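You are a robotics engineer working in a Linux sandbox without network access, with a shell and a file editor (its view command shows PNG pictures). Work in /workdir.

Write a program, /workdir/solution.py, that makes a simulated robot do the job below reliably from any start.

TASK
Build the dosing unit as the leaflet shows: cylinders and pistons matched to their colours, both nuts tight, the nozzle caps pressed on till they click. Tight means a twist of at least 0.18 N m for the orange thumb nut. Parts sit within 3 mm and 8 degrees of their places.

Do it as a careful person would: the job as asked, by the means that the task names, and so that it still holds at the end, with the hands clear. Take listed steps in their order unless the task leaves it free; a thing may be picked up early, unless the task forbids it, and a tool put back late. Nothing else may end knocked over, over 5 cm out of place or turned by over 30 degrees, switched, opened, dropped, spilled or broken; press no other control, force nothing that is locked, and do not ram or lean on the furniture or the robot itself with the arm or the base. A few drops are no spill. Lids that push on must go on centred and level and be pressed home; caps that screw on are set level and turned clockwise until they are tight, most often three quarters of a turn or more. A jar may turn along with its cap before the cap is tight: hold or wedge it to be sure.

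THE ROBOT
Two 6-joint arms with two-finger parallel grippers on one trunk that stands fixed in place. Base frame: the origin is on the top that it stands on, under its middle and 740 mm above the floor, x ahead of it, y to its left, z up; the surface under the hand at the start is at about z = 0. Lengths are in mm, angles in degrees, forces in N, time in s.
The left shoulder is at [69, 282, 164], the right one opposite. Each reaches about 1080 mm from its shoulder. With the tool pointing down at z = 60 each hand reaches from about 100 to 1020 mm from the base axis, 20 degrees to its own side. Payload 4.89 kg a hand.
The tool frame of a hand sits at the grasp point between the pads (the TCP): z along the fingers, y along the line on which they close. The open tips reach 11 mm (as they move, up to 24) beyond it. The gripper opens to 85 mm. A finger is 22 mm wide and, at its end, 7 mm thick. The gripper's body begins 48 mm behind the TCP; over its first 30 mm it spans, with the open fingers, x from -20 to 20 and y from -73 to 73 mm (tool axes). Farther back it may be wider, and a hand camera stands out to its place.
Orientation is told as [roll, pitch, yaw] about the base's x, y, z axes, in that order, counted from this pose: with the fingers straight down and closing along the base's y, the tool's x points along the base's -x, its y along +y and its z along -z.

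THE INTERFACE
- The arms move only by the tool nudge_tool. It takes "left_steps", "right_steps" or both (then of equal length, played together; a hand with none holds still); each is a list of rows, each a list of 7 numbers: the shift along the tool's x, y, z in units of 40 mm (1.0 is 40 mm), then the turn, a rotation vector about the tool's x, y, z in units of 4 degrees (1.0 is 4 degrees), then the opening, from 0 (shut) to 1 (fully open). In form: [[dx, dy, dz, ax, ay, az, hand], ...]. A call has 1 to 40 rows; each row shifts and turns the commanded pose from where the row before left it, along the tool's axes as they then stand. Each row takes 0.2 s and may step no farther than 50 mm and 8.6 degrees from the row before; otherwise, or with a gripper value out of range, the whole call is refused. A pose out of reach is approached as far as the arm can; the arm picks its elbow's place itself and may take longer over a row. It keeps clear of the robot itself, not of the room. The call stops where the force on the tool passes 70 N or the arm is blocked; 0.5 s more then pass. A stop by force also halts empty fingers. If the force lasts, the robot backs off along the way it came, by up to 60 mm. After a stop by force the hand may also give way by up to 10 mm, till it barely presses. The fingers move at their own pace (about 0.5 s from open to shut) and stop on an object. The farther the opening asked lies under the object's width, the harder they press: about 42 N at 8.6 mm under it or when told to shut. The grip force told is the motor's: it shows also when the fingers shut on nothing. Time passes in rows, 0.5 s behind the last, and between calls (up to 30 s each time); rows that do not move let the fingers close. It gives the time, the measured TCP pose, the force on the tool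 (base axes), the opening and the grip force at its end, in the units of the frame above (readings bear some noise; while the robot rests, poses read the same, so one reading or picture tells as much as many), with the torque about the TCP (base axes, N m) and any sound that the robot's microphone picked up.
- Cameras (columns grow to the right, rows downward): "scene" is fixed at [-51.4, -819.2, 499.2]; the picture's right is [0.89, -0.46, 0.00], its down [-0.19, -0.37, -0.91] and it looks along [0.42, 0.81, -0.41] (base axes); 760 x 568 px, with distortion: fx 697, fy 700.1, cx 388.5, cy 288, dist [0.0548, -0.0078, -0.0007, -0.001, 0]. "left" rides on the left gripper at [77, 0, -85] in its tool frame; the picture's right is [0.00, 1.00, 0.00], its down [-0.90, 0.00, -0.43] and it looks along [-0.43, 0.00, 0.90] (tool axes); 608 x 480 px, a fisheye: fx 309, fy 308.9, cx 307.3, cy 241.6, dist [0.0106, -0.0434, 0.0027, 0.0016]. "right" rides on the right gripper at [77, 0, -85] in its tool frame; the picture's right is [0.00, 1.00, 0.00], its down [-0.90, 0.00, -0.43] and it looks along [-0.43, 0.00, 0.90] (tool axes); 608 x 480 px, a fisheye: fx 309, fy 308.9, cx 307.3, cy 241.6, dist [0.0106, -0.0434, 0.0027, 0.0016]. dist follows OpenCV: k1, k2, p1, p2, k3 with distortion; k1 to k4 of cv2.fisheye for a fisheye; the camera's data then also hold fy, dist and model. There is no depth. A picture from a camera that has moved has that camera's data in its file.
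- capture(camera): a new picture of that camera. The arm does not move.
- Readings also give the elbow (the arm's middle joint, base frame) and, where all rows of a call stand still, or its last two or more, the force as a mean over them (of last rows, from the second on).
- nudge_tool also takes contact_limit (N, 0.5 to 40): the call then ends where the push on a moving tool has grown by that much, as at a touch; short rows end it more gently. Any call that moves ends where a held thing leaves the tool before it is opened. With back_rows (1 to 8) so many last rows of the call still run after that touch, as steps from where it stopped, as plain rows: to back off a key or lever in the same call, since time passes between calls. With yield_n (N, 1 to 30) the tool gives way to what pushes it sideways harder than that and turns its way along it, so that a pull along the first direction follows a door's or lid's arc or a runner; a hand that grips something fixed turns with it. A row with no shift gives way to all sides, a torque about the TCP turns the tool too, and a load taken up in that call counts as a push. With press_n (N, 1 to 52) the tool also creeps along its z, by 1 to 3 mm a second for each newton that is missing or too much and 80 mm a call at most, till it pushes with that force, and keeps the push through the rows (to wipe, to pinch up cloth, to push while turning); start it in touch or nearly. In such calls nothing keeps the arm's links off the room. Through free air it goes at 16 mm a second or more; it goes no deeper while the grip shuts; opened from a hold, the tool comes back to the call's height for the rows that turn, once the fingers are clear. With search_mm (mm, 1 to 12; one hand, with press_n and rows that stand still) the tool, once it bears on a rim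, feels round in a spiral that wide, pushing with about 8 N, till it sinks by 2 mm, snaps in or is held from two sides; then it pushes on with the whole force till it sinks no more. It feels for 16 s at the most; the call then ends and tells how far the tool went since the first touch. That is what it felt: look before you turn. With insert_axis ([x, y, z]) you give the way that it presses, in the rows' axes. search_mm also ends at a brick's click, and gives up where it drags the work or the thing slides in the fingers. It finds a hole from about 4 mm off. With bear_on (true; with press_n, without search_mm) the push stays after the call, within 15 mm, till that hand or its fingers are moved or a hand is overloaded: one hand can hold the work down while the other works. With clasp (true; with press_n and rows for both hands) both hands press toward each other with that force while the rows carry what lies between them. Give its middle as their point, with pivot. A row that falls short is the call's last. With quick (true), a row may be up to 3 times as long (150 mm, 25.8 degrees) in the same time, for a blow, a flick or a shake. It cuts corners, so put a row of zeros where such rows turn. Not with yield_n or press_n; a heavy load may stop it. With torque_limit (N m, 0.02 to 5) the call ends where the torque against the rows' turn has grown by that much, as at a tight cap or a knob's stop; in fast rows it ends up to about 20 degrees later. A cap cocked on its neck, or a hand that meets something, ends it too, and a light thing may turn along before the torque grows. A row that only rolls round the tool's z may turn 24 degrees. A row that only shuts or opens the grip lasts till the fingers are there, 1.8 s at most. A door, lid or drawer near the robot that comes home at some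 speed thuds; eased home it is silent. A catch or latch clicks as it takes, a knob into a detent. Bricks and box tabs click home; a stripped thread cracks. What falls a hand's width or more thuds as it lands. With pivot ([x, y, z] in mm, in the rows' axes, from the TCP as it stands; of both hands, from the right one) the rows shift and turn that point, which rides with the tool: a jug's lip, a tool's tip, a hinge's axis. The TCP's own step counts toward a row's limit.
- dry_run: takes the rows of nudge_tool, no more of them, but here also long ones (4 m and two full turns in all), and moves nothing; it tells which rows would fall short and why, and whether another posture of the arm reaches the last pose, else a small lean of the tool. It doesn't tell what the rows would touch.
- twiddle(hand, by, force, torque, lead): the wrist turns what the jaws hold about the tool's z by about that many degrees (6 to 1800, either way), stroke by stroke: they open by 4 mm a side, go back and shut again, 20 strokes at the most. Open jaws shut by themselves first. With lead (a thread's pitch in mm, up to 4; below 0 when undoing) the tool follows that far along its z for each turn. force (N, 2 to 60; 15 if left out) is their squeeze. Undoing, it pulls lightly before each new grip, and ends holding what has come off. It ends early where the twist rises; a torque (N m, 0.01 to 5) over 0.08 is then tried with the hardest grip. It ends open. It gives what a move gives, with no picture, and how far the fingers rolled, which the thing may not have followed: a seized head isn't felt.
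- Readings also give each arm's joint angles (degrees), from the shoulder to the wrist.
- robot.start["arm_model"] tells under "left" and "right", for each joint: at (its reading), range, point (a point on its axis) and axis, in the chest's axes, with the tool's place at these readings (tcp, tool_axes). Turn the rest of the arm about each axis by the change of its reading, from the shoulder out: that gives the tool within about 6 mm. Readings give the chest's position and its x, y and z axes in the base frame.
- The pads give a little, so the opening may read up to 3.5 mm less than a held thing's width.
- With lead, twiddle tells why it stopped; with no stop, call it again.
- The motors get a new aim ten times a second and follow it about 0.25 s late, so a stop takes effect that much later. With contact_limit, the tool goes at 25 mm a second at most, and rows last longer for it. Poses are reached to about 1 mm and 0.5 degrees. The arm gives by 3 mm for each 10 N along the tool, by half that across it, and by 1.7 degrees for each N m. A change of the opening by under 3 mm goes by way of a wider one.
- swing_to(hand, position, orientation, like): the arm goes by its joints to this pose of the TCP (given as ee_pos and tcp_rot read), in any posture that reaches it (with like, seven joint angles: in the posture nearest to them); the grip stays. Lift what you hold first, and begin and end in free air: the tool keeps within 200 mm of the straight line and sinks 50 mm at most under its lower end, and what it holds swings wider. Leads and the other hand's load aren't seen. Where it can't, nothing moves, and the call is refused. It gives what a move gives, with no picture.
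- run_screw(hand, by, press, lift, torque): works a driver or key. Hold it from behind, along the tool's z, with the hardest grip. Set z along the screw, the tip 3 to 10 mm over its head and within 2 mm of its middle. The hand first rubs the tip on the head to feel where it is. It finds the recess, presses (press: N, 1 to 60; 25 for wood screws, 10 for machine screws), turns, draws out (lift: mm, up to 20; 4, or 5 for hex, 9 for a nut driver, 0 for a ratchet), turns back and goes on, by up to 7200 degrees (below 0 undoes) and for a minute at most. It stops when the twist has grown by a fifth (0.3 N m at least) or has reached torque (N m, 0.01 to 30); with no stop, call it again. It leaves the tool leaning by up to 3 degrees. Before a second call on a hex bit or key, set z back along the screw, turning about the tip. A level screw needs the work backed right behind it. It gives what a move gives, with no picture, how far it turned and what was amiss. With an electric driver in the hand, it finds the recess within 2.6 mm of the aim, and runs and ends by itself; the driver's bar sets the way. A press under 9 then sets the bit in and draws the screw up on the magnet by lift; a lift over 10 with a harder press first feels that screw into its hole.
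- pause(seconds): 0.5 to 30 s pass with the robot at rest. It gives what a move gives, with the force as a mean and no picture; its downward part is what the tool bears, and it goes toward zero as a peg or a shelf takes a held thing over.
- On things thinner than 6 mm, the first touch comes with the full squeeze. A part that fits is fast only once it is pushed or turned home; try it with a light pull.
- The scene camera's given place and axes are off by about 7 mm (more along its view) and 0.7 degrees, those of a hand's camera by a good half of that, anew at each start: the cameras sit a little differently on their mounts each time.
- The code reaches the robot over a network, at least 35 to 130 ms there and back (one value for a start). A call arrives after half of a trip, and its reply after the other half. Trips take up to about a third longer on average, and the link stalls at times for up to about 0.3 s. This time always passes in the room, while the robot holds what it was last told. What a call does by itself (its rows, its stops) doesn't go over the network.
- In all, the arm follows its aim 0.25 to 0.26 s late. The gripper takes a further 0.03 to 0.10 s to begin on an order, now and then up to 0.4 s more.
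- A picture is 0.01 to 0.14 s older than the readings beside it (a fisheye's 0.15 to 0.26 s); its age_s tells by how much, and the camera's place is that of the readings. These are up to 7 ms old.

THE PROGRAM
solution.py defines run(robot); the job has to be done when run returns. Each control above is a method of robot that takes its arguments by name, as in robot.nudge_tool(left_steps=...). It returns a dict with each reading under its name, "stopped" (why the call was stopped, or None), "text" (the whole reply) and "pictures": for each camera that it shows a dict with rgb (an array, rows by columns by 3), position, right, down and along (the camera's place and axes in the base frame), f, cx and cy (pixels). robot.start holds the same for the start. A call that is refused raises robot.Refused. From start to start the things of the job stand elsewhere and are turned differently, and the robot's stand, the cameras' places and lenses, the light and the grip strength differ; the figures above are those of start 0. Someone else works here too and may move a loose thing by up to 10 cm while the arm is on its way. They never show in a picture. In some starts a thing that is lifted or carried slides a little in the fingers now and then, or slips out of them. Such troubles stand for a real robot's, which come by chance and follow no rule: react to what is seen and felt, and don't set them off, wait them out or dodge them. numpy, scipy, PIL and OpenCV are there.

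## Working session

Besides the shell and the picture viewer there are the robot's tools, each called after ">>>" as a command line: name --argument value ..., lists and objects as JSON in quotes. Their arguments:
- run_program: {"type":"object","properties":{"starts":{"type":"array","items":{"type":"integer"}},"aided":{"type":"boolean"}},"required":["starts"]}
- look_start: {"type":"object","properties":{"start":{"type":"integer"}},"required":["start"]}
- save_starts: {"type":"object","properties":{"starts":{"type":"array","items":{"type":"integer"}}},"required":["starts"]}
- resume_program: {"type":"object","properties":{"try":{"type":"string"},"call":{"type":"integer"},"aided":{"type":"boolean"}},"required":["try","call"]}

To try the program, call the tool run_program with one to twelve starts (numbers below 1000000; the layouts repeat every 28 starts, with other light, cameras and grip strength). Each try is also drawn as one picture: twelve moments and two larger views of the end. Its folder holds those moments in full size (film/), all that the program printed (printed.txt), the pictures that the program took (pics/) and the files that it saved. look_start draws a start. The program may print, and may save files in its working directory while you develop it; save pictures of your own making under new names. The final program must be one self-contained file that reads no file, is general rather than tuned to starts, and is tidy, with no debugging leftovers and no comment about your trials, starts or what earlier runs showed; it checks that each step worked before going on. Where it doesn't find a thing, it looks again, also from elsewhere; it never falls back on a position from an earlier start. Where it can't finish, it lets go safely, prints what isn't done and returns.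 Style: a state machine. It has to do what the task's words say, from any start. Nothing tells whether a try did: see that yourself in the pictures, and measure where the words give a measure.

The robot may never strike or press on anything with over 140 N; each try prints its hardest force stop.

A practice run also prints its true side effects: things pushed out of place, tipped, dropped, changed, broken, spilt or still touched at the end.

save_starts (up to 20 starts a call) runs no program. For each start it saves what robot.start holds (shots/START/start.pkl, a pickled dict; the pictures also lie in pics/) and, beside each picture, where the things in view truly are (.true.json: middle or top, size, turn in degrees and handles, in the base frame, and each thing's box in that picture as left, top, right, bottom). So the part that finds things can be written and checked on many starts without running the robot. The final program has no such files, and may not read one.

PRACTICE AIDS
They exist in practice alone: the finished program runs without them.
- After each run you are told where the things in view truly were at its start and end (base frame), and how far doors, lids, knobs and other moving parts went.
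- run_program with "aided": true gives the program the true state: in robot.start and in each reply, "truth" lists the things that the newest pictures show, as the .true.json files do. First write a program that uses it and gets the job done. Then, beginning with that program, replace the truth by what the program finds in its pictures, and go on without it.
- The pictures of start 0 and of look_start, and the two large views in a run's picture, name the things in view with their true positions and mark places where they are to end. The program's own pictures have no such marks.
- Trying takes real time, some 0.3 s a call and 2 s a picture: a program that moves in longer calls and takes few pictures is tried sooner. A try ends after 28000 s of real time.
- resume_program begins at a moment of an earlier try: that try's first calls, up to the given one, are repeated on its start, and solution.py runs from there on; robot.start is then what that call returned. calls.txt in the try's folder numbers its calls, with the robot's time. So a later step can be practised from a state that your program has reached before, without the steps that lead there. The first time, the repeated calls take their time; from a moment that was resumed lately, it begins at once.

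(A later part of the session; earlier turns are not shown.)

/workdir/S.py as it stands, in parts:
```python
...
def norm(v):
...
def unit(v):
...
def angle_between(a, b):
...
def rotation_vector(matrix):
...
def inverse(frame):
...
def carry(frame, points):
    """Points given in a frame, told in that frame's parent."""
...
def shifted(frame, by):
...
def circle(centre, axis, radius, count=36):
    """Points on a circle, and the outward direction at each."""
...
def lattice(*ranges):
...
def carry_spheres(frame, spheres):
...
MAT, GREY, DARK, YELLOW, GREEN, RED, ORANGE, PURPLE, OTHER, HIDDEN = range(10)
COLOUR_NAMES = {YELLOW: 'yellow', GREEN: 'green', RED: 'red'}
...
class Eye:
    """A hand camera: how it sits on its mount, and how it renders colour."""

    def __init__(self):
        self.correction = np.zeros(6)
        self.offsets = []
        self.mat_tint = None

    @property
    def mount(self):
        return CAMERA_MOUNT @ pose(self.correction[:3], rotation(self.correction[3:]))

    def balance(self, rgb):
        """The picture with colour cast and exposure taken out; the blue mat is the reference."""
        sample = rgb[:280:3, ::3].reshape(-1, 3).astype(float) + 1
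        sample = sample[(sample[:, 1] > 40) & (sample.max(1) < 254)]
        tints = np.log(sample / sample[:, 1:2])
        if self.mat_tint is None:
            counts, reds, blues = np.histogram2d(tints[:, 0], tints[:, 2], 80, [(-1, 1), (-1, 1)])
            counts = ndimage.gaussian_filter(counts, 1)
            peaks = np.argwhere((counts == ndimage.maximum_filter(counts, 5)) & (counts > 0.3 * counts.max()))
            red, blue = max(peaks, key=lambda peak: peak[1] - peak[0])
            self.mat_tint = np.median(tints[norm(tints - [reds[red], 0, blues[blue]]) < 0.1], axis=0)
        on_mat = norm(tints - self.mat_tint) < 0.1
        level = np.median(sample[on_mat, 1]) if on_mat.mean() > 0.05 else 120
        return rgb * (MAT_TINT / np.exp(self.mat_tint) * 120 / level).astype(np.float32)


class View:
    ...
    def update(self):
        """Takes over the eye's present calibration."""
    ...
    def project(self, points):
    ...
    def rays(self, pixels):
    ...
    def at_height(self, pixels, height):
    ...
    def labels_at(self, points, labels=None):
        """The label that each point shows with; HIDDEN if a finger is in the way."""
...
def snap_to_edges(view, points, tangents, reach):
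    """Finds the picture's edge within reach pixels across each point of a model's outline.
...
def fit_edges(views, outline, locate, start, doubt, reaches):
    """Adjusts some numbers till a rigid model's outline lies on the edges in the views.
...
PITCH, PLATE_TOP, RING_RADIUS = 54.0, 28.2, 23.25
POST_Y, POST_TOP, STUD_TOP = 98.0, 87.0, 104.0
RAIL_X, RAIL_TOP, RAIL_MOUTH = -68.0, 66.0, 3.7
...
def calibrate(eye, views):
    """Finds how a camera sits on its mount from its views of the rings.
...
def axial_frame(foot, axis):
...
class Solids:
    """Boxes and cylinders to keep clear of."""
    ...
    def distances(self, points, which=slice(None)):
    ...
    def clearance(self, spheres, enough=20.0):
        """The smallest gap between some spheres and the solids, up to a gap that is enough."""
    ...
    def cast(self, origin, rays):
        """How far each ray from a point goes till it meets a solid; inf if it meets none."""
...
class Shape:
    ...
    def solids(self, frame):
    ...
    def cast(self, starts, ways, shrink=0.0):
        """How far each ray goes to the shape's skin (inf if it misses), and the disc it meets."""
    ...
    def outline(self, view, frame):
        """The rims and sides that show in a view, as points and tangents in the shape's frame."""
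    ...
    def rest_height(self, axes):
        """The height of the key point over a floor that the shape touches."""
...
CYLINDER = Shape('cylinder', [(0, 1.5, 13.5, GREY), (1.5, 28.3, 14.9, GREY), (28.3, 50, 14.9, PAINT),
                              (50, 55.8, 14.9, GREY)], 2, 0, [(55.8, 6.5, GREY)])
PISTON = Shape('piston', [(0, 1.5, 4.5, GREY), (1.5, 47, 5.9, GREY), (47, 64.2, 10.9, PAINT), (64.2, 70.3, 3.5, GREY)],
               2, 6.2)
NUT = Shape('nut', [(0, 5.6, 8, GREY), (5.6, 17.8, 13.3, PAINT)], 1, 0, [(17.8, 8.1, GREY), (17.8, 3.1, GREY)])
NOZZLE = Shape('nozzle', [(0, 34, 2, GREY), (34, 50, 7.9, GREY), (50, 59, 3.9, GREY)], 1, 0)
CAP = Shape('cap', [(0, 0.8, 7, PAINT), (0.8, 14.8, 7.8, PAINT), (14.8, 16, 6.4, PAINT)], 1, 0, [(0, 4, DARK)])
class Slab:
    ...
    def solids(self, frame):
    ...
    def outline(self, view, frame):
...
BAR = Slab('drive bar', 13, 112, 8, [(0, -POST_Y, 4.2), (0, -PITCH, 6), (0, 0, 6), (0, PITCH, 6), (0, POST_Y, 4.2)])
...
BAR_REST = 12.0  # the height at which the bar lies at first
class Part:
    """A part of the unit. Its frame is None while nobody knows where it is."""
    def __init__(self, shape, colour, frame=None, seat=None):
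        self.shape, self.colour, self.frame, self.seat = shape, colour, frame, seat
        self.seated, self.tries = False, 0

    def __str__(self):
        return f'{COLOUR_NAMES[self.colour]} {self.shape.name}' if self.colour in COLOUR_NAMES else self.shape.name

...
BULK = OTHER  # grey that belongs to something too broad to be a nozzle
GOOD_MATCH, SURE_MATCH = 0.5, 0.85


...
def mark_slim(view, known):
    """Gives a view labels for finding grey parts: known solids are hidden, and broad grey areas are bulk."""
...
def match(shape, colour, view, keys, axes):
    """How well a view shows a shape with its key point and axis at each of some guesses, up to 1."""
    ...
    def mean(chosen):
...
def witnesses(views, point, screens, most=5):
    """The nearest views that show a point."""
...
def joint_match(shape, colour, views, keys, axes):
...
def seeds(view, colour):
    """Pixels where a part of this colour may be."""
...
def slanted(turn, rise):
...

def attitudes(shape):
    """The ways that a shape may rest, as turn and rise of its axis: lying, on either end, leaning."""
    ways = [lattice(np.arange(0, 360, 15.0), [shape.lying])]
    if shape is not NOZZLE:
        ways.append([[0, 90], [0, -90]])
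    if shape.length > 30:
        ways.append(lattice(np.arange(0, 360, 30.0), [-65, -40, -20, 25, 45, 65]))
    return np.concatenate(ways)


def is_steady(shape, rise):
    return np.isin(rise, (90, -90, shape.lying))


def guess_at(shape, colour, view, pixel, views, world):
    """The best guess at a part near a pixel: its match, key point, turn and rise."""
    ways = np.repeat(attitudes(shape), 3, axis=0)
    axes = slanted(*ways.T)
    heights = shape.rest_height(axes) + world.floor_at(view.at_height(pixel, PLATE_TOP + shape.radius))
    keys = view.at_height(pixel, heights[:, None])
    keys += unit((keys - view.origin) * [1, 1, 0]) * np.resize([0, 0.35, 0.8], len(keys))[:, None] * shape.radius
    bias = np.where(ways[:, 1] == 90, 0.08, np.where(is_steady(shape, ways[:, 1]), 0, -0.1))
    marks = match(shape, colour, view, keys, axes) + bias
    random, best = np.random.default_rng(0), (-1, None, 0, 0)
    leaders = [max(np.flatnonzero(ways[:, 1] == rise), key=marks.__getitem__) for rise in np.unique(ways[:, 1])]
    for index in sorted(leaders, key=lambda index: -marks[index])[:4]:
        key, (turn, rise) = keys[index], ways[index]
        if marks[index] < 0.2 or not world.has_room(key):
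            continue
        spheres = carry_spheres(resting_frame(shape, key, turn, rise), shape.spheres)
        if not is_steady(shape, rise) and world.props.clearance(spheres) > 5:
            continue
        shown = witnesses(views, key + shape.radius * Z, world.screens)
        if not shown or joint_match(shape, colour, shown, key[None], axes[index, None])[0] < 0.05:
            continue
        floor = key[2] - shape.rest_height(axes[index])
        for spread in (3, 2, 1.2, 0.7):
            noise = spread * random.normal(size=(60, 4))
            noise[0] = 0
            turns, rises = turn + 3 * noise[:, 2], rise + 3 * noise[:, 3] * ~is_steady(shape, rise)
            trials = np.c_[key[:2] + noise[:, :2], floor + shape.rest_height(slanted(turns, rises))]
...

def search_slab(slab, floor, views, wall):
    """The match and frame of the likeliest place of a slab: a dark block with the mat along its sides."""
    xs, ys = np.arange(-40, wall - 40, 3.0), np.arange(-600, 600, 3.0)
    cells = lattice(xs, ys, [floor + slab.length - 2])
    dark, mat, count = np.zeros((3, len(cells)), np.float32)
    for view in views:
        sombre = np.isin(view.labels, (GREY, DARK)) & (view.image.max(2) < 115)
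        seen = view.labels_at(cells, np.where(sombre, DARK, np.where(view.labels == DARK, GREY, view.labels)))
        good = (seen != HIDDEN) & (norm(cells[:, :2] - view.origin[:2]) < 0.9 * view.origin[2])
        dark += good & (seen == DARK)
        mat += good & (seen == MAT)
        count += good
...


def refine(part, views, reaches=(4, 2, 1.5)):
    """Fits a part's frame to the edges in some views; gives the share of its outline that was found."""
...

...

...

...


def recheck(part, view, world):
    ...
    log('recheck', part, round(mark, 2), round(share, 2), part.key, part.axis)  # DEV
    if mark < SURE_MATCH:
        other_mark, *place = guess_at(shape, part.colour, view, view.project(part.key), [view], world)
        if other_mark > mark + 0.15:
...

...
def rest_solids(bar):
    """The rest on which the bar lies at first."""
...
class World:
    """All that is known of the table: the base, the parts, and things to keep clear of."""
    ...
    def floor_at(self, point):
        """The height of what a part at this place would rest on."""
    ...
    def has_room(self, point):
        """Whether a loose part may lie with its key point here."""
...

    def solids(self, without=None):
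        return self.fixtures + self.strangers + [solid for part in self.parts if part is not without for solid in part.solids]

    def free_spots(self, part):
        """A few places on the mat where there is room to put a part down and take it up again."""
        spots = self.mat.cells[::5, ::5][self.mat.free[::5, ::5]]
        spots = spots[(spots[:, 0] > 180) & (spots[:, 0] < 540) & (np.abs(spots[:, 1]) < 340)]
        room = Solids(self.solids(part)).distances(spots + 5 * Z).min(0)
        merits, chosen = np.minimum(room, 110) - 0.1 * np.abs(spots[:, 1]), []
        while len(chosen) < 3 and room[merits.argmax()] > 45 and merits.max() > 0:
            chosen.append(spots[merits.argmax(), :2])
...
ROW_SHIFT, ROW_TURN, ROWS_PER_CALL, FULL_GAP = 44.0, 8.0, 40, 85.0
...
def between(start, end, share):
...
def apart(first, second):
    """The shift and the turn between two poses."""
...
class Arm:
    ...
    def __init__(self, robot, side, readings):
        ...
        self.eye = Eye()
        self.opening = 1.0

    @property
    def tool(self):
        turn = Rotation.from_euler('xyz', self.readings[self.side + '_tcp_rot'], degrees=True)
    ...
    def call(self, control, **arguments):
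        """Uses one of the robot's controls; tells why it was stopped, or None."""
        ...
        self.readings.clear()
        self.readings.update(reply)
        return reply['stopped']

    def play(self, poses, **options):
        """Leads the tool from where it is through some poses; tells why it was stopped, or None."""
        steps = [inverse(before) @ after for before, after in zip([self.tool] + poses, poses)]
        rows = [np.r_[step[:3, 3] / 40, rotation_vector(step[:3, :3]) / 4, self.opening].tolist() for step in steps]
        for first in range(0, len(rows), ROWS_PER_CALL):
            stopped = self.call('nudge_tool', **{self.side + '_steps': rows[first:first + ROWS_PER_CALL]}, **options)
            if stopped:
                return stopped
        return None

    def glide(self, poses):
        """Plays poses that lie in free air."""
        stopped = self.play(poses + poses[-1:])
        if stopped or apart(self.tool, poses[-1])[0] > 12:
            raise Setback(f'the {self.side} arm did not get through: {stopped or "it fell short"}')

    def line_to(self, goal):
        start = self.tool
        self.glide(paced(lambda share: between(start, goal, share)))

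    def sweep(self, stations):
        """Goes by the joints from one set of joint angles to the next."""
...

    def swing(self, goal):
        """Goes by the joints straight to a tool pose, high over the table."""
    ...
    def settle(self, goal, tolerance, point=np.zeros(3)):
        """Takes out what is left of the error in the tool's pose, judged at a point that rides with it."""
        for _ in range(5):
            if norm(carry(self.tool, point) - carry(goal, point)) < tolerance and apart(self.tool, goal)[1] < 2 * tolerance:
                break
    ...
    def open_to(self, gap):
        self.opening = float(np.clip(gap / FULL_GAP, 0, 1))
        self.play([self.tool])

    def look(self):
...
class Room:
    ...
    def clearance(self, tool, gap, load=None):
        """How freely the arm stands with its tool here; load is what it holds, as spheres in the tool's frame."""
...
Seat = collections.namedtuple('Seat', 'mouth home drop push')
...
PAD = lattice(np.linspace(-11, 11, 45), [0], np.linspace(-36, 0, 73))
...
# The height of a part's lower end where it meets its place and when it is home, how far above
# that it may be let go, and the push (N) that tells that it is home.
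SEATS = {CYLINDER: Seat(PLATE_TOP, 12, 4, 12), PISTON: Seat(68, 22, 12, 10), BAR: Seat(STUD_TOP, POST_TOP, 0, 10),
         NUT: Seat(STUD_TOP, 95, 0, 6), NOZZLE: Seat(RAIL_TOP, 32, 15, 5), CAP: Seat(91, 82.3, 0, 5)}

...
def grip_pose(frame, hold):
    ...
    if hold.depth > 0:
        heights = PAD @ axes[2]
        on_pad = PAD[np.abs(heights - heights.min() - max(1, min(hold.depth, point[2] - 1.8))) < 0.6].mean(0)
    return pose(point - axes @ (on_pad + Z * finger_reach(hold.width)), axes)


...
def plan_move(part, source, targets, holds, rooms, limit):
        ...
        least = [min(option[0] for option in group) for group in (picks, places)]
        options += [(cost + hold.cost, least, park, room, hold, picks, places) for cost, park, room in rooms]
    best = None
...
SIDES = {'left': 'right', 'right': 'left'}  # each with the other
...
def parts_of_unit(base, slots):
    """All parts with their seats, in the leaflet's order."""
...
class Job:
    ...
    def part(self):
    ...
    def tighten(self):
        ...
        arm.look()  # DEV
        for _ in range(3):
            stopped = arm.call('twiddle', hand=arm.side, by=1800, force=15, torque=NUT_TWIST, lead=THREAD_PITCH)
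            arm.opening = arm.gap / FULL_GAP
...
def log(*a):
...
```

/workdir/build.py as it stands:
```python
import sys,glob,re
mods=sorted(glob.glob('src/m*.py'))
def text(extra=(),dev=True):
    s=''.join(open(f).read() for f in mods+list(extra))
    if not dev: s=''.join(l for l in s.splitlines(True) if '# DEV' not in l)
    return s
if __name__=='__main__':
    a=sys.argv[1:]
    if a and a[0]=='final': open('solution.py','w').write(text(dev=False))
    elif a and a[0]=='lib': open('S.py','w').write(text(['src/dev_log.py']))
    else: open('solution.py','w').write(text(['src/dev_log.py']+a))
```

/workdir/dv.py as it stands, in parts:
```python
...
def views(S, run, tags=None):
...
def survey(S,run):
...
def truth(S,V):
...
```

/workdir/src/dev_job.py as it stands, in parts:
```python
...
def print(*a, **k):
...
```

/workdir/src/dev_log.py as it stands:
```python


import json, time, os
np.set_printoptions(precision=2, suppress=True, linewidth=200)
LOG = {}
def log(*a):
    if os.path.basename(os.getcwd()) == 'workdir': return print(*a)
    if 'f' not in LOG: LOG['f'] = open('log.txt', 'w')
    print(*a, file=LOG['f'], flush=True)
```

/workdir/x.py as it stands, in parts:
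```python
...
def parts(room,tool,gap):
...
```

View /workdir/v/p.png

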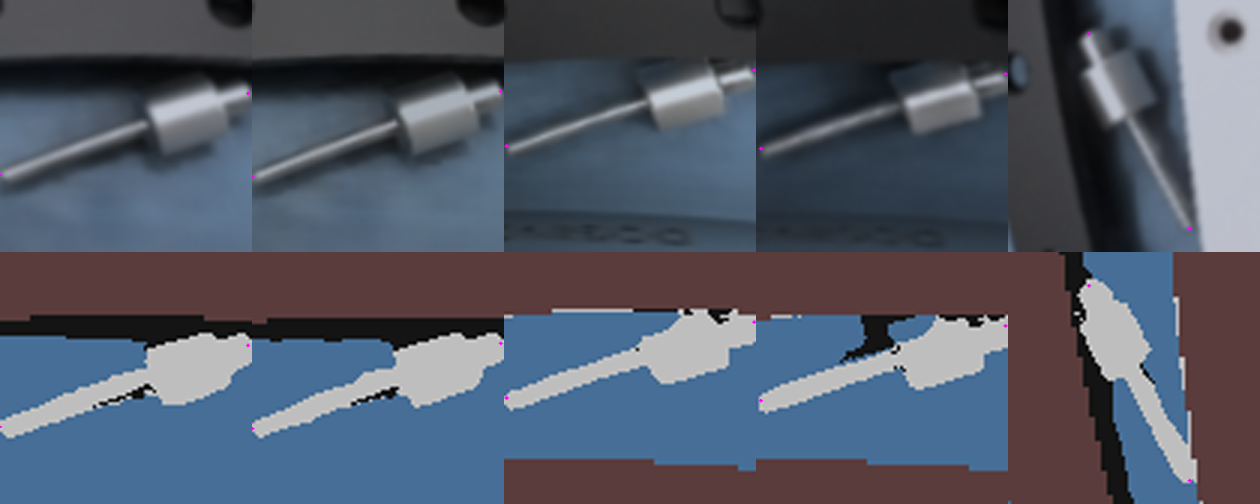

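```bash
cd /workdir && python3 - <<'E'
p='src/m4_finding.py'; s=open(p).read()
a=s.index('def attitudes'); b=s.index('def search_slab')
s=s[:a]+'''def attitudes(shape):
    """The ways that a shape may rest, as turn and rise of its axis: lying, on either end, leaning."""
    ways = [lattice(np.arange(0, 360, 7.5 if shape is NOZZLE else 15), [shape.lying])]
    if shape is not NOZZLE:
        ways.append([[0, 90], [0, -90]])
    if shape.length > 30:
        ways.append(lattice(np.arange(0, 360, 30.0), [-65, -40, -20, 25, 45, 65]))
    return np.concatenate(ways)


def is_steady(shape, rise):
    return np.isin(rise, (90, -90, shape.lying))


def guess_at(shape, colour, view, pixel, views, world):
    """The best guess at a part near a pixel: its match, key point, turn and rise."""
    ways = np.repeat(attitudes(shape), 3, axis=0)
    axes = slanted(*ways.T)
    heights = shape.rest_height(axes) + world.floor_at(view.at_height(pixel, PLATE_TOP + shape.radius))
    keys = view.at_height(pixel, heights[:, None])
    keys += unit((keys - view.origin) * [1, 1, 0]) * np.resize([0, 0.35, 0.8], len(keys))[:, None] * shape.radius
    bias = np.where(ways[:, 1] == 90, 0.08, np.where(is_steady(shape, ways[:, 1]), 0, -0.1))
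    marks = match(shape, colour, view, keys, axes) + bias
    leaders = []
    for index in np.argsort(-marks):
        key, (turn, rise) = keys[index], ways[index]
        if marks[index] < 0.15 or len(leaders) == 4:
            break
        if all(axes[index] @ axes[other] < 0.85 or ways[other, 1] != rise == shape.lying for other in leaders) and world.has_room(key):
            if is_steady(shape, rise) or world.props.clearance(carry_spheres(resting_frame(shape, key, turn, rise), shape.spheres)) < 5:
                leaders.append(index)
    random, best = np.random.default_rng(0), (-1, None, 0, 0)
    for index in leaders:
        key, (turn, rise) = keys[index], ways[index]
        shown = witnesses(views, key + shape.radius * Z, world.screens)
        if not shown or joint_match(shape, colour, shown, key[None], axes[index, None])[0] < 0.05:
            continue
        floor = key[2] - shape.rest_height(axes[index])
        for spread in (3, 2.5, 1.8, 1.2, 0.7):
            noise = spread * random.normal(size=(60, 4))
            noise[0] = 0
            turns, rises = turn + 3 * noise[:, 2], rise + 3 * noise[:, 3] * ~is_steady(shape, rise)
            trials = np.c_[key[:2] + noise[:, :2], floor + shape.rest_height(slanted(turns, rises))]
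            trial_marks = joint_match(shape, colour, shown, trials, slanted(turns, rises)) + bias[index]
            pick = trial_marks.argmax()
            key, turn, rise = trials[pick], turns[pick], rises[pick]
            if spread < 2 and trial_marks[pick] < max(best[0], GOOD_MATCH) - 0.15:
                break
        if trial_marks[pick] > best[0]:
            best = trial_marks[pick], key, turn, rise
    return best


def resting_frame(shape, key, turn, rise):
    axis = slanted(turn, rise)
    return axial_frame(key - axis * shape.key_height, axis)


def search(shape, colour, views, world):
    """All places where the views show such a part, best first, as (match, frame); the edges count toward the match."""
    guesses, found = [], []
    if colour == GREY:
        known = Solids(world.fixtures + [solid for part in world.parts for solid in part.solids])
        for view in views:
            mark_slim(view, known)
    for view in views:
        for pixel in seeds(view, colour):
            ray = view.rays(pixel)
            beside = [mark for mark, key, _, _ in guesses if norm(np.cross(key - view.origin, ray)) < shape.radius + 2]
            if ray[2] > -0.45 or len(beside) > 3 or max(beside, default=0) > SURE_MATCH:
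                continue
            if world.has_room(view.at_height(pixel, shape.radius)) or shape.length > 30:
                guess = guess_at(shape, colour, view, pixel, views, world)
                if guess[0] > GOOD_MATCH:
                    guesses.append(guess)
    for mark, *place in sorted(guesses, key=lambda guess: -guess[0])[:16]:
        lead = Part(shape, colour, resting_frame(shape, *place))
        if all(norm(lead.frame[:3, 3] - frame[:3, 3]) > 6 for _, frame in found):
            share = refine(lead, witnesses(views, lead.key + shape.radius * Z, world.screens))
            found.append((mark + share - USUAL_SHARE, lead.frame))
            log('      lead', lead, round(mark, 2), round(share, 2), lead.key, lead.axis) if VERBOSE else None  # DEV
    return sorted(found, key=lambda lead: -lead[0])


'''+s[b:]
s=s.replace("GOOD_MATCH, SURE_MATCH = 0.5, 0.85\n","GOOD_MATCH, SURE_MATCH = 0.5, 0.88\nUSUAL_SHARE = 0.7  # of a part's outline that shows as edges\nVERBOSE = False  # DEV\n")
open(p,'w').write(s)
E
python3 build.py lib; cat > t_f.py <<'E'
import S,time,sys
from S import *
from dv import *
KINDS=[(CYLINDER,c,1) for c in COLOUR_NAMES]+[(PISTON,c,1) for c in COLOUR_NAMES]+[(NUT,ORANGE,2),(CAP,PURPLE,3),(NOZZLE,GREY,3)]
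for run in sorted(sum((glob.glob('runs/'+a+'*') for a in sys.argv[1:]),[])):
    V,U=survey(S,run[5:]); T=truth(S,V); t=time.time()
    w=World(U['right'][0],V); print(run)
    for sh,c,n in KINDS:
        if sh is NOZZLE:
            m,f=search_slab(BAR,12,V,w.wall); p=Part(BAR,DARK,f); refine(p,witnesses(V,p.key+Z*8,w.screens)); w.parts.append(p); w.fixtures+=rest_solids(p.frame)
        t=time.time(); F=[]; o=''
        for m,f in search(sh,c,V,w):
            if all(Solids(sh.solids(g)).distances(carry(f,Z*sh.key_height)[None]).min()>.6*sh.radius for _,g in F): F.append((m,f))
        for k,(m,f) in enumerate(F[:n+1]):
            p=Part(sh,c,f)
            e=min(((norm(p.key-ft-ax*sh.key_height),angle_between(ax,p.axis)) for s2,c2,ft,ax in T if s2 is sh and c2==c),default=(99,0))
            o+=' | %.2f e%.1f/%.0f'%(m,*e)+(' BAD %s'%p.key if (e[0]>2 or e[1]>6) and k<n else ' @%s'%p.key.round() if k>=n else '')
            if k<n: w.parts.append(p)
        if sh is NOZZLE or 'BAD' in o or len(F)<n or F[n-1][0]<.75 or (len(F)>n and F[n][0]>.5): print('  ',sh.name,c,'%.1fs'%(time.time()-t),o,'MISSING' if len(F)<n else '')
E
(python3 t_f.py 012 > /tmp/a.txt 2>&1 &  python3 t_f.py 013 > /tmp/b.txt 2>&1; wait); cat /tmp/a.txt /tmp/b.txt
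```

```text
runs/012_start2802
   nozzle 1 9.2s  | 1.01 e0.5/1 | 0.99 e0.6/2 | 0.87 e0.2/0 | 0.46 e151.8/43 @[ 309. -314.    8.] 
runs/012_start2805
   nut 6 0.8s  | 1.23 e0.7/0 | 1.08 e0.3/0 | 0.58 e680.6/90 @[ 428. -466.   13.] 
   nozzle 1 7.4s  | 0.99 e0.6/1 | 0.92 e0.4/0 | 0.63 e94.1/121 BAD [ 467.32 -410.9     7.9 ] | 0.48 e154.0/123 @[ 496. -468.    8.] 
runs/012_start2808
   nut 6 1.0s  | 1.25 e0.6/0 | 1.23 e0.5/0 | 0.55 e410.7/90 @[ 329. -369.   13.] 
   nozzle 1 8.0s  | 1.02 e1.1/1 | 0.93 e0.6/0 | 0.92 e0.4/1 | 0.55 e624.2/30 @[-41. 407.   8.] 
runs/012_start2813
   cylinder 4 3.3s  | 1.07 e0.8/0 | 0.55 e322.2/90 @[  77. -286.   15.] 
   piston 4 3.5s  | 1.06 e10.1/27 BAD [  71.86 -295.34   11.77] | 0.14 e331.6/96 @[114.  34.  15.] 
   nut 6 0.8s  | 1.24 e0.3/0 | 1.21 e1.0/0 | 0.52 e417.1/90 @[ 379. -518.   13.] 
   nozzle 1 11.6s  | 0.99 e0.2/0 | 0.96 e0.7/3 | 0.91 e0.5/1 | 0.62 e83.9/34 @[ 418. -462.    8.] 
runs/012_start2825
   nut 6 1.0s  | 1.18 e0.5/0 | 1.13 e0.8/0 | 0.61 e702.1/90 @[ 429. -368.   13.] 
   nozzle 1 9.0s  | 1.04 e0.5/1 | 0.82 e0.2/2 | 0.49 e0.6/2 | 0.48 e316.6/91 @[ 497. -371.    8.] 
runs/012_start2827
   nut 6 0.9s  | 1.27 e0.6/0 | 1.19 e0.6/0 | 0.63 e563.8/90 @[ 379. -518.   13.] 
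   nozzle 1 7.7s  | 1.03 e0.3/0 | 1.03 e0.4/0 | 0.97 e0.5/1 | 0.72 e105.0/173 @[ 447. -522.    8.] 
runs/013_start2800
   nut 6 0.8s  | 1.22 e0.5/0 | 1.21 e0.7/0 | 0.58 e696.5/90 @[ 428. -517.   13.] 
   cap 7 0.7s  | 1.18 e0.3/0 | 1.16 e0.7/0 | 0.72 e0.7/0 
   nozzle 1 11.3s  | 1.08 e0.2/0 | 0.94 e0.5/1 | 0.88 e0.3/2 | 0.63 e254.1/0 @[ 468. -462.    8.] 
runs/013_start2801
   nut 6 1.1s  | 1.18 e0.6/0 | 1.02 e0.6/0 | 0.64 e680.2/90 @[ 428. -467.   13.] 
   nozzle 1 9.9s  | 1.01 e0.5/0 | 0.89 e0.3/1 | 0.88 e0.9/2 | 0.63 e336.7/7 @[ 468. -412.    8.] 
runs/013_start2803
   nozzle 1 8.0s  | 1.01 e0.3/0 | 1.01 e0.6/1 | 0.87 e0.3/1 | 0.66 e80.2/107 @[ 471. -517.    8.] 
```

```bash
cd /workdir && python3 - <<'E'
p='src/m6_arm.py'; s=open(p).read()
s=s.replace('''        self.opening = 1.0

''','''        self.opening = 1.0
        self.aim = self.tool  # where the last move was to end

''',1)
a=s.index('    @property\n    def joints'); b=s.index('    @property\n    def gap')
s=s[:a]+s[b:]
s=s.replace('''        self.readings.update(reply)
        return reply['stopped']
''','''        self.readings.update(reply)
        self.aim = self.tool
        return reply['stopped']
''')
a=s.index('    def play'); b=s.index('    def glide')
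s=s[:a]+'''    def play(self, poses, **options):
        """Leads the tool through some poses; tells why it was stopped, or None.

        The joints stick and slip, so each move takes out only half of the error that the last one left.
        """
        steps = [inverse(before) @ after for before, after in zip([between(self.aim, self.tool, 0.5)] + poses, poses)]
        rows = [np.r_[step[:3, 3] / 40, rotation_vector(step[:3, :3]) / 4, self.opening].tolist() for step in steps]
        for first in range(0, len(rows), ROWS_PER_CALL):
            stopped = self.call('nudge_tool', **{self.side + '_steps': rows[first:first + ROWS_PER_CALL]}, **options)
            if stopped:
                return stopped
        if apart(self.tool, poses[-1])[0] < 4:
            self.aim = poses[-1]
        return None

'''+s[b:]
s=s.replace('''    def line_to(self, goal):
        start = self.tool
''','''    def line_to(self, goal):
        start = self.aim
''')
s=s.replace('''    def swing(self''','''    def rise(self, height):
        self.line_to(shifted(self.aim, Z * height))

    def swing(self''')
s=s.replace('''        for _ in range(5):
            if norm(carry(self.tool, point) - carry(goal, point)) < tolerance and apart(self.tool, goal)[1] < 2 * tolerance:''','''        for _ in range(3):
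            if norm(carry(self.tool, point) - carry(goal, point)) < tolerance and apart(self.tool, goal)[1] < tolerance:''')
s=s.replace('''        start = self.tool
        stopped = self.play([shifted(start, -Z * depth) for depth in depths], contact_limit=push)
        return stopped is not None
''','''        return self.play([shifted(self.aim, -Z * depth) for depth in depths], contact_limit=push) is not None
''')
s=s.replace("        self.play([self.tool])\n","        self.play([between(self.aim, self.tool, 0.5)])\n")
open(p,'w').write(s)

p='src/m7_planning.py'; s=open(p).read()
s=s.replace('''        heights = PAD @ axes[2]
        on_pad = PAD[np.abs(heights - heights.min() - max(1, min(hold.depth, point[2] - 1.8))) < 0.6].mean(0)
''','''        heights = PAD @ axes[2]
        misses = np.abs(heights - heights.min() - max(1, min(hold.depth, point[2] - 1.8)))
        on_pad = PAD[misses < misses.min() + 0.6].mean(0)
''')
s=s.replace('''SEATS = {CYLINDER: Seat(PLATE_TOP, 12, 4, 12), PISTON: Seat(68, 22, 12, 10), BAR: Seat(STUD_TOP, POST_TOP, 0, 10),
         NUT: Seat(STUD_TOP, 95, 0, 6), NOZZLE: Seat(RAIL_TOP, 32, 15, 5), CAP: Seat(91, 82.3, 0, 5)}''','''SEATS = {CYLINDER: Seat(PLATE_TOP, 12, 4, 15), PISTON: Seat(68, 22, 12, 12), BAR: Seat(STUD_TOP, POST_TOP, 0, 18),
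         NUT: Seat(STUD_TOP, 95, 0, 8), NOZZLE: Seat(RAIL_TOP, 32, 15, 14), CAP: Seat(91, 82.3, 0, 18)}''')
s=s.replace("that it may be let go, and the push (N) that tells that it is home.","that it may be let go, and the hardest push (N) on its way in.")
s=s.replace('''        options += [(cost + hold.cost, least, park, room, hold, picks, places) for cost, park, room in rooms]''','''        options += [(cost + hold.cost + 15 * part.failed.count((room.side, id(hold))), least, park, room, hold, picks, places)
                    for cost, park, room in rooms]''')
open(p,'w').write(s)

p='src/m3_shapes.py'; s=open(p).read()
s=s.replace('''        self.seated, self.tries = False, 0
''','''        self.seated, self.tries = False, 0
        self.failed = []  # the sides and holds that did not work with it
        self.bumps = []  # solids where the fingers met something on their way to it
''')
open(p,'w').write(s)

p='src/m5_world.py'; s=open(p).read()
s=s.replace('''    def solids(self, without=None):
        return self.fixtures + self.strangers + [solid for part in self.parts if part is not without for solid in part.solids]
''','''    def solids(self, without=None):
        others = [solid for part in self.parts for solid in (part.bumps if part is without else part.solids)]
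        return self.fixtures + self.strangers + others

    def put(self, part, frame):
        """Notes where a part has been found; it may have passed for a stranger till now."""
        part.frame = frame
        self.strangers = [solid for solid in self.strangers
                          if solid[1][2] > 50 or Solids([solid]).clearance(carry_spheres(frame, part.shape.spheres)) > 0]
''')
open(p,'w').write(s)

p='src/m4_finding.py'; s=open(p).read()
s=s.replace("GOOD_MATCH, SURE_MATCH = 0.5, 0.88\n","FAINT_MATCH, GOOD_MATCH, CLEAR_MATCH, SURE_MATCH = 0.35, 0.5, 0.74, 0.88\n")
s=s.replace('''def refine(part''','''def search_bar(views, world):
    """Places where the bar may lie, on its rest or on the mat, best first, as (match, frame)."""
    found = []
    for floor in (BAR_REST, 0):
        mark, frame = search_slab(BAR, floor, views, world.wall)
        lead = Part(BAR, DARK, frame)
        share = refine(lead, witnesses(views, lead.key + BAR.length * Z, world.screens))
        log('      bar lead', floor, round(mark, 2), round(share, 2), lead.key)  # DEV
        found.append((mark + share - USUAL_SHARE, lead.frame))
    return sorted(found, key=lambda lead: -lead[0])


def refine(part''')
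s=s.replace('''    if mark < SURE_MATCH:
        other_mark''','''    if mark < CLEAR_MATCH:
        other_mark''')
s+='''

def sight_in_seat(part, views, world):
    """How high above its seat the views show a part; None if it is not there."""
    others, seat = Solids(world.solids(part)), SEATS[part.shape]
    heights, marks = np.arange(-1, seat.mouth - seat.home + 1, 1.0), []
    for height in heights:
        frame, weights = shifted(part.seat, Z * height), [np.zeros(5)]
        for view in views:
            points, tangents = part.shape.outline(view, frame)
            points = carry(frame, points)
            shown = others.cast(view.origin, unit(points - view.origin)) > norm(points - view.origin) - 1
            shown &= view.labels_at(points) != HIDDEN
            if shown.any():
                edges, _, weight = snap_to_edges(view, points[shown], tangents[shown] @ frame[:3, :3].T, 3)
                weights.append((weight > 0.15) * np.exp(-(norm(edges - view.project(points[shown])) / 2) ** 2))
        marks.append(np.concatenate(weights).mean())
    log('   seat', part, 'height', heights[np.argmax(marks)], 'mark', round(max(marks), 2), 'median', round(np.median(marks), 2))  # DEV
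    return heights[np.argmax(marks)] if max(marks) > 0.4 else None
'''
open(p,'w').write(s)
E
python3 build.py lib; cat > t_v.py <<'E'
import S,time,sys
from S import *
from dv import *
# seat check on release pictures (and, as negatives, on the next part's empty seat)
for run in sorted(glob.glob('runs/'+sys.argv[1]+'*')):
    V=views(S,run[5:]); sv=[v for v in V if v.meta['tag']=='survey']; lg=S.log; S.log=lambda *a:None
    U={s:calibrate([v for v in sv if v.side==s][0].eye,[v for v in sv if v.side==s]) for s in SIDES}; S.log=lg
    for v in V: v.update()
    w=World(U['right'][0],sv); w.parts=parts_of_unit(*U['right']); print(run)
    for v in V:
        m=v.meta
        if m['tag']=='release' and m['grip'] is None:
            for p,(f,s) in zip(w.parts,m['parts']): p.frame=None if f is None else np.array(f); p.seated=s
            p=w.parts[m['part']]
            if norm(p.frame[:3,3]-p.seat[:3,3])>1: continue
            print(m['call'],end=''); sight_in_seat(p,[v],w)
            q=[q for q in w.parts if q.shape is p.shape and not q.seated and q is not p]
            if q: print('         EMPTY',end=''); sight_in_seat(q[0],[v],w)
E
python3 t_v.py 013 2>&1 | cut -c1-100 | awk '/EMPTY/{printf "   |%s %s %s\n",$(NF-4),$(NF-2),$NF; next}{printf "\n%s",$0}' | grep -v '^$'
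```

```text
runs/013_start2800
82   seat yellow cylinder height 0.0 mark 0.76 median 0.52   |2.0 0.52 0.44
111   seat green cylinder height 1.0 mark 0.83 median 0.54   |-1.0 0.56 0.46
135   seat red cylinder height 0.0 mark 0.76 median 0.5
162   seat yellow piston height 0.0 mark 0.71 median 0.27   |43.0 0.37 0.27
193   seat green piston height 1.0 mark 0.8 median 0.27   |44.0 0.59 0.4
219   seat red piston height -1.0 mark 0.76 median 0.28
257   seat drive bar height 0.0 mark 0.83 median 0.4
292   seat nut height -1.0 mark 0.86 median 0.45   |-1.0 0.0 0.0
321   seat nut height -1.0 mark 0.86 median 0.49
378   seat nozzle height 0.0 mark 0.79 median 0.47   |17.0 0.54 0.45
451   seat nozzle height 1.0 mark 0.78 median 0.5   |-1.0 0.0 0.0
514   seat nozzle height 0.0 mark 0.69 median 0.43
565   seat cap height 0.0 mark 0.73 median 0.52   |7.0 0.42 0.36
592   seat cap height 0.0 mark 0.76 median 0.72   |0.0 0.49 0.37
627   seat cap height 1.0 mark 0.78 median 0.68
runs/013_start2801
74   seat yellow cylinder height 0.0 mark 0.86 median 0.53   |5.0 0.48 0.44
92   seat green cylinder height 0.0 mark 0.78 median 0.51   |-1.0 0.51 0.41
116   seat red cylinder height -1.0 mark 0.84 median 0.5
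139   seat yellow piston height 0.0 mark 0.86 median 0.36   |14.0 0.41 0.34
163   seat green piston height 0.0 mark 0.84 median 0.3   |6.0 0.41 0.28
190   seat red piston height 0.0 mark 0.86 median 0.24
runs/013_start2803
88   seat yellow cylinder height -1.0 mark 0.77 median 0.5   |-1.0 0.54 0.46
117   seat green cylinder height 0.0 mark 0.77 median 0.53   |17.0 0.5 0.46
149   seat red cylinder height 0.0 mark 0.75 median 0.48
180   seat yellow piston height -1.0 mark 0.8 median 0.35   |0.0 0.3 0.21
208   seat green piston height 0.0 mark 0.84 median 0.54   |25.0 0.49 0.41
233   seat red piston height -1.0 mark 0.68 median 0.28
258   seat drive bar height 0.0 mark 0.76 median 0.46
292   seat nut height -1.0 mark 0.85 median 0.52   |-1.0 0.0 0.0
322   seat nut height -1.0 mark 0.85 median 0.52
362   seat nozzle height -1.0 mark 0.79 median 0.45   |33.0 0.59 0.41
387   seat nozzle height 0.0 mark 0.71 median 0.41   |-1.0 0.61 0.46
449   seat nozzle height -1.0 mark 0.75 median 0.33
```

```bash
cd /workdir && python3 - <<'E'
p='src/m4_finding.py'; s=open(p).read()
a=s.index('def sight_in_seat')
s=s[:a]+'''def sight_in_seat(part, views, world):
    """How high above its seat the views show a part; None if it is not there."""
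    shape, others = part.shape, Solids(world.solids(part))

    def in_sight(view, points):
        shown = others.cast(view.origin, unit(points - view.origin)) > norm(points - view.origin) - 1
        return shown & (view.labels_at(points) != HIDDEN)

    def outline(view, frame):
        points, tangents = shape.outline(view, frame)
        shown = in_sight(view, carry(frame, points))
        return points[shown], tangents[shown]

    def sharpness(frame):
        marks = [np.zeros(5)]
        for view in views:
            points, tangents = outline(view, frame)
            if len(points):
                edges, _, weights = snap_to_edges(view, carry(frame, points), tangents @ frame[:3, :3].T, 3)
                marks.append(np.sqrt(weights) * np.exp(-(norm(edges - view.project(carry(frame, points))) / 2) ** 2))
        return np.concatenate(marks).mean()

    heights = np.arange(0, SEATS[shape].mouth - SEATS[shape].home + 1)
    height = max(heights, key=lambda height: sharpness(shifted(part.seat, Z * height)))
    shift, _ = fit_edges(views, outline, lambda by: shifted(part.seat, by), Z * height, [0.7, 0.7, 1.5], (3, 1.5))
    frame = shifted(part.seat, shift)
    mark = sharpness(frame)
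    if part.colour not in (GREY, DARK):
        band = circle(carry(frame, Z * shape.key_height), Z, 0.9 * shape.radius)[0]
        mark *= min(1, 2 * max(np.mean(view.labels_at(band) == part.colour) for view in views))
    log('   seat', part, 'shift', shift, 'height', round(shift[2], 1), 'mark', round(mark, 2), 'share', round(_, 2))  # DEV
    return shift[2] if mark > 0.55 else None
'''
open(p,'w').write(s)
E
python3 build.py lib;python3 t_v.py 013 2>&1 | cut -c1-120 | awk '/EMPTY/{printf "   |%s %s %s\n",$(NF-4),$(NF-2),$NF; next}{printf "\n%s",$0}' | grep -v '^$'
```

```text
runs/013_start2800
82   seat yellow cylinder shift [ 0.52  0.26 -0.05] height -0.1 mark 0.73 share 0.84   |1.8 0.39 0.42
111   seat green cylinder shift [ 0.28 -0.2   0.51] height 0.5 mark 0.59 share 0.78   |1.1 0.51 0.42
135   seat red cylinder shift [-0.25 -0.57 -0.22] height -0.2 mark 0.6 share 0.76
162   seat yellow piston shift [-0.19  0.63  0.21] height 0.2 mark 0.84 share 0.8   |5.8 0.0 0.3
193   seat green piston shift [ 0.92  0.09 -0.81] height -0.8 mark 0.85 share 0.79   |43.8 0.0 0.56
219   seat red piston shift [ 0.47 -0.44 -1.69] height -1.7 mark 0.85 share 0.77
257   seat drive bar shift [ 0.21 -0.02 -0.5 ] height -0.5 mark 0.83 share 0.83
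292   seat nut shift [-0.57  0.75  0.95] height 0.9 mark 0.88 share 0.88   |0.0 0.0 0.0
321   seat nut shift [-0.37  0.56  0.8 ] height 0.8 mark 0.87 share 0.78
378   seat nozzle shift [ 0.11 -0.11  0.12] height 0.1 mark 0.76 share 0.74   |17.1 0.49 0.39
451   seat nozzle shift [0.09 0.07 0.59] height 0.6 mark 0.77 share 0.68   |0.0 0.0 0.0
514   seat nozzle shift [ 0.56  0.22 -0.  ] height -0.0 mark 0.79 share 0.78
565   seat cap shift [-0.36  0.44 -0.14] height -0.1 mark 0.72 share 0.72   |6.4 0.0 0.3
592   seat cap shift [-0.24 -0.2  -0.77] height -0.8 mark 0.76 share 0.67   |0.3 0.0 0.54
627   seat cap shift [ 0.13 -0.16  1.07] height 1.1 mark 0.76 share 0.69
runs/013_start2801
74   seat yellow cylinder shift [-0.02  0.06  0.38] height 0.4 mark 0.71 share 0.78   |-0.8 0.34 0.32
92   seat green cylinder shift [-0.59 -0.22  0.25] height 0.3 mark 0.71 share 0.8   |-0.5 0.48 0.31
116   seat red cylinder shift [-0.2   0.22  0.18] height 0.2 mark 0.7 share 0.73
139   seat yellow piston shift [-0.09  0.07  0.  ] height 0.0 mark 0.88 share 0.8   |23.2 0.0 0.27
163   seat green piston shift [ 0.32  0.02 -0.98] height -1.0 mark 0.85 share 0.84   |4.4 0.0 0.26
190   seat red piston shift [ 0.58  0.48 -1.07] height -1.1 mark 0.87 share 0.89
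runs/013_start2803
88   seat yellow cylinder shift [0.06 0.63 0.42] height 0.4 mark 0.8 share 0.81   |-0.1 0.37 0.35
117   seat green cylinder shift [ 0.39 -0.49  0.21] height 0.2 mark 0.55 share 0.72   |13.9 0.08 0.42
149   seat red cylinder shift [0.4  0.42 0.24] height 0.2 mark 0.71 share 0.76
180   seat yellow piston shift [-0.59 -0.59 -0.46] height -0.5 mark 0.87 share 0.9   |6.1 0.0 0.27
208   seat green piston shift [-0.07  0.11 -0.12] height -0.1 mark 0.84 share 0.83   |24.3 0.0 0.38
233   seat red piston shift [ 0.29 -0.85 -0.67] height -0.7 mark 0.84 share 0.83
258   seat drive bar shift [-0.54  0.24 -0.23] height -0.2 mark 0.82 share 0.81
292   seat nut shift [-0.42  0.74  0.57] height 0.6 mark 0.86 share 0.81   |0.0 0.0 0.0
322   seat nut shift [-0.63  0.84  1.03] height 1.0 mark 0.89 share 0.86
362   seat nozzle shift [ 0.4  -0.12 -0.1 ] height -0.1 mark 0.74 share 0.83   |33.2 0.58 0.48
387   seat nozzle shift [ 0.81 -0.34 -0.01] height -0.0 mark 0.7 share 0.66   |7.0 0.6 0.49
449   seat nozzle shift [ 0.8  -0.61 -0.65] height -0.7 mark 0.75 share 0.76
```

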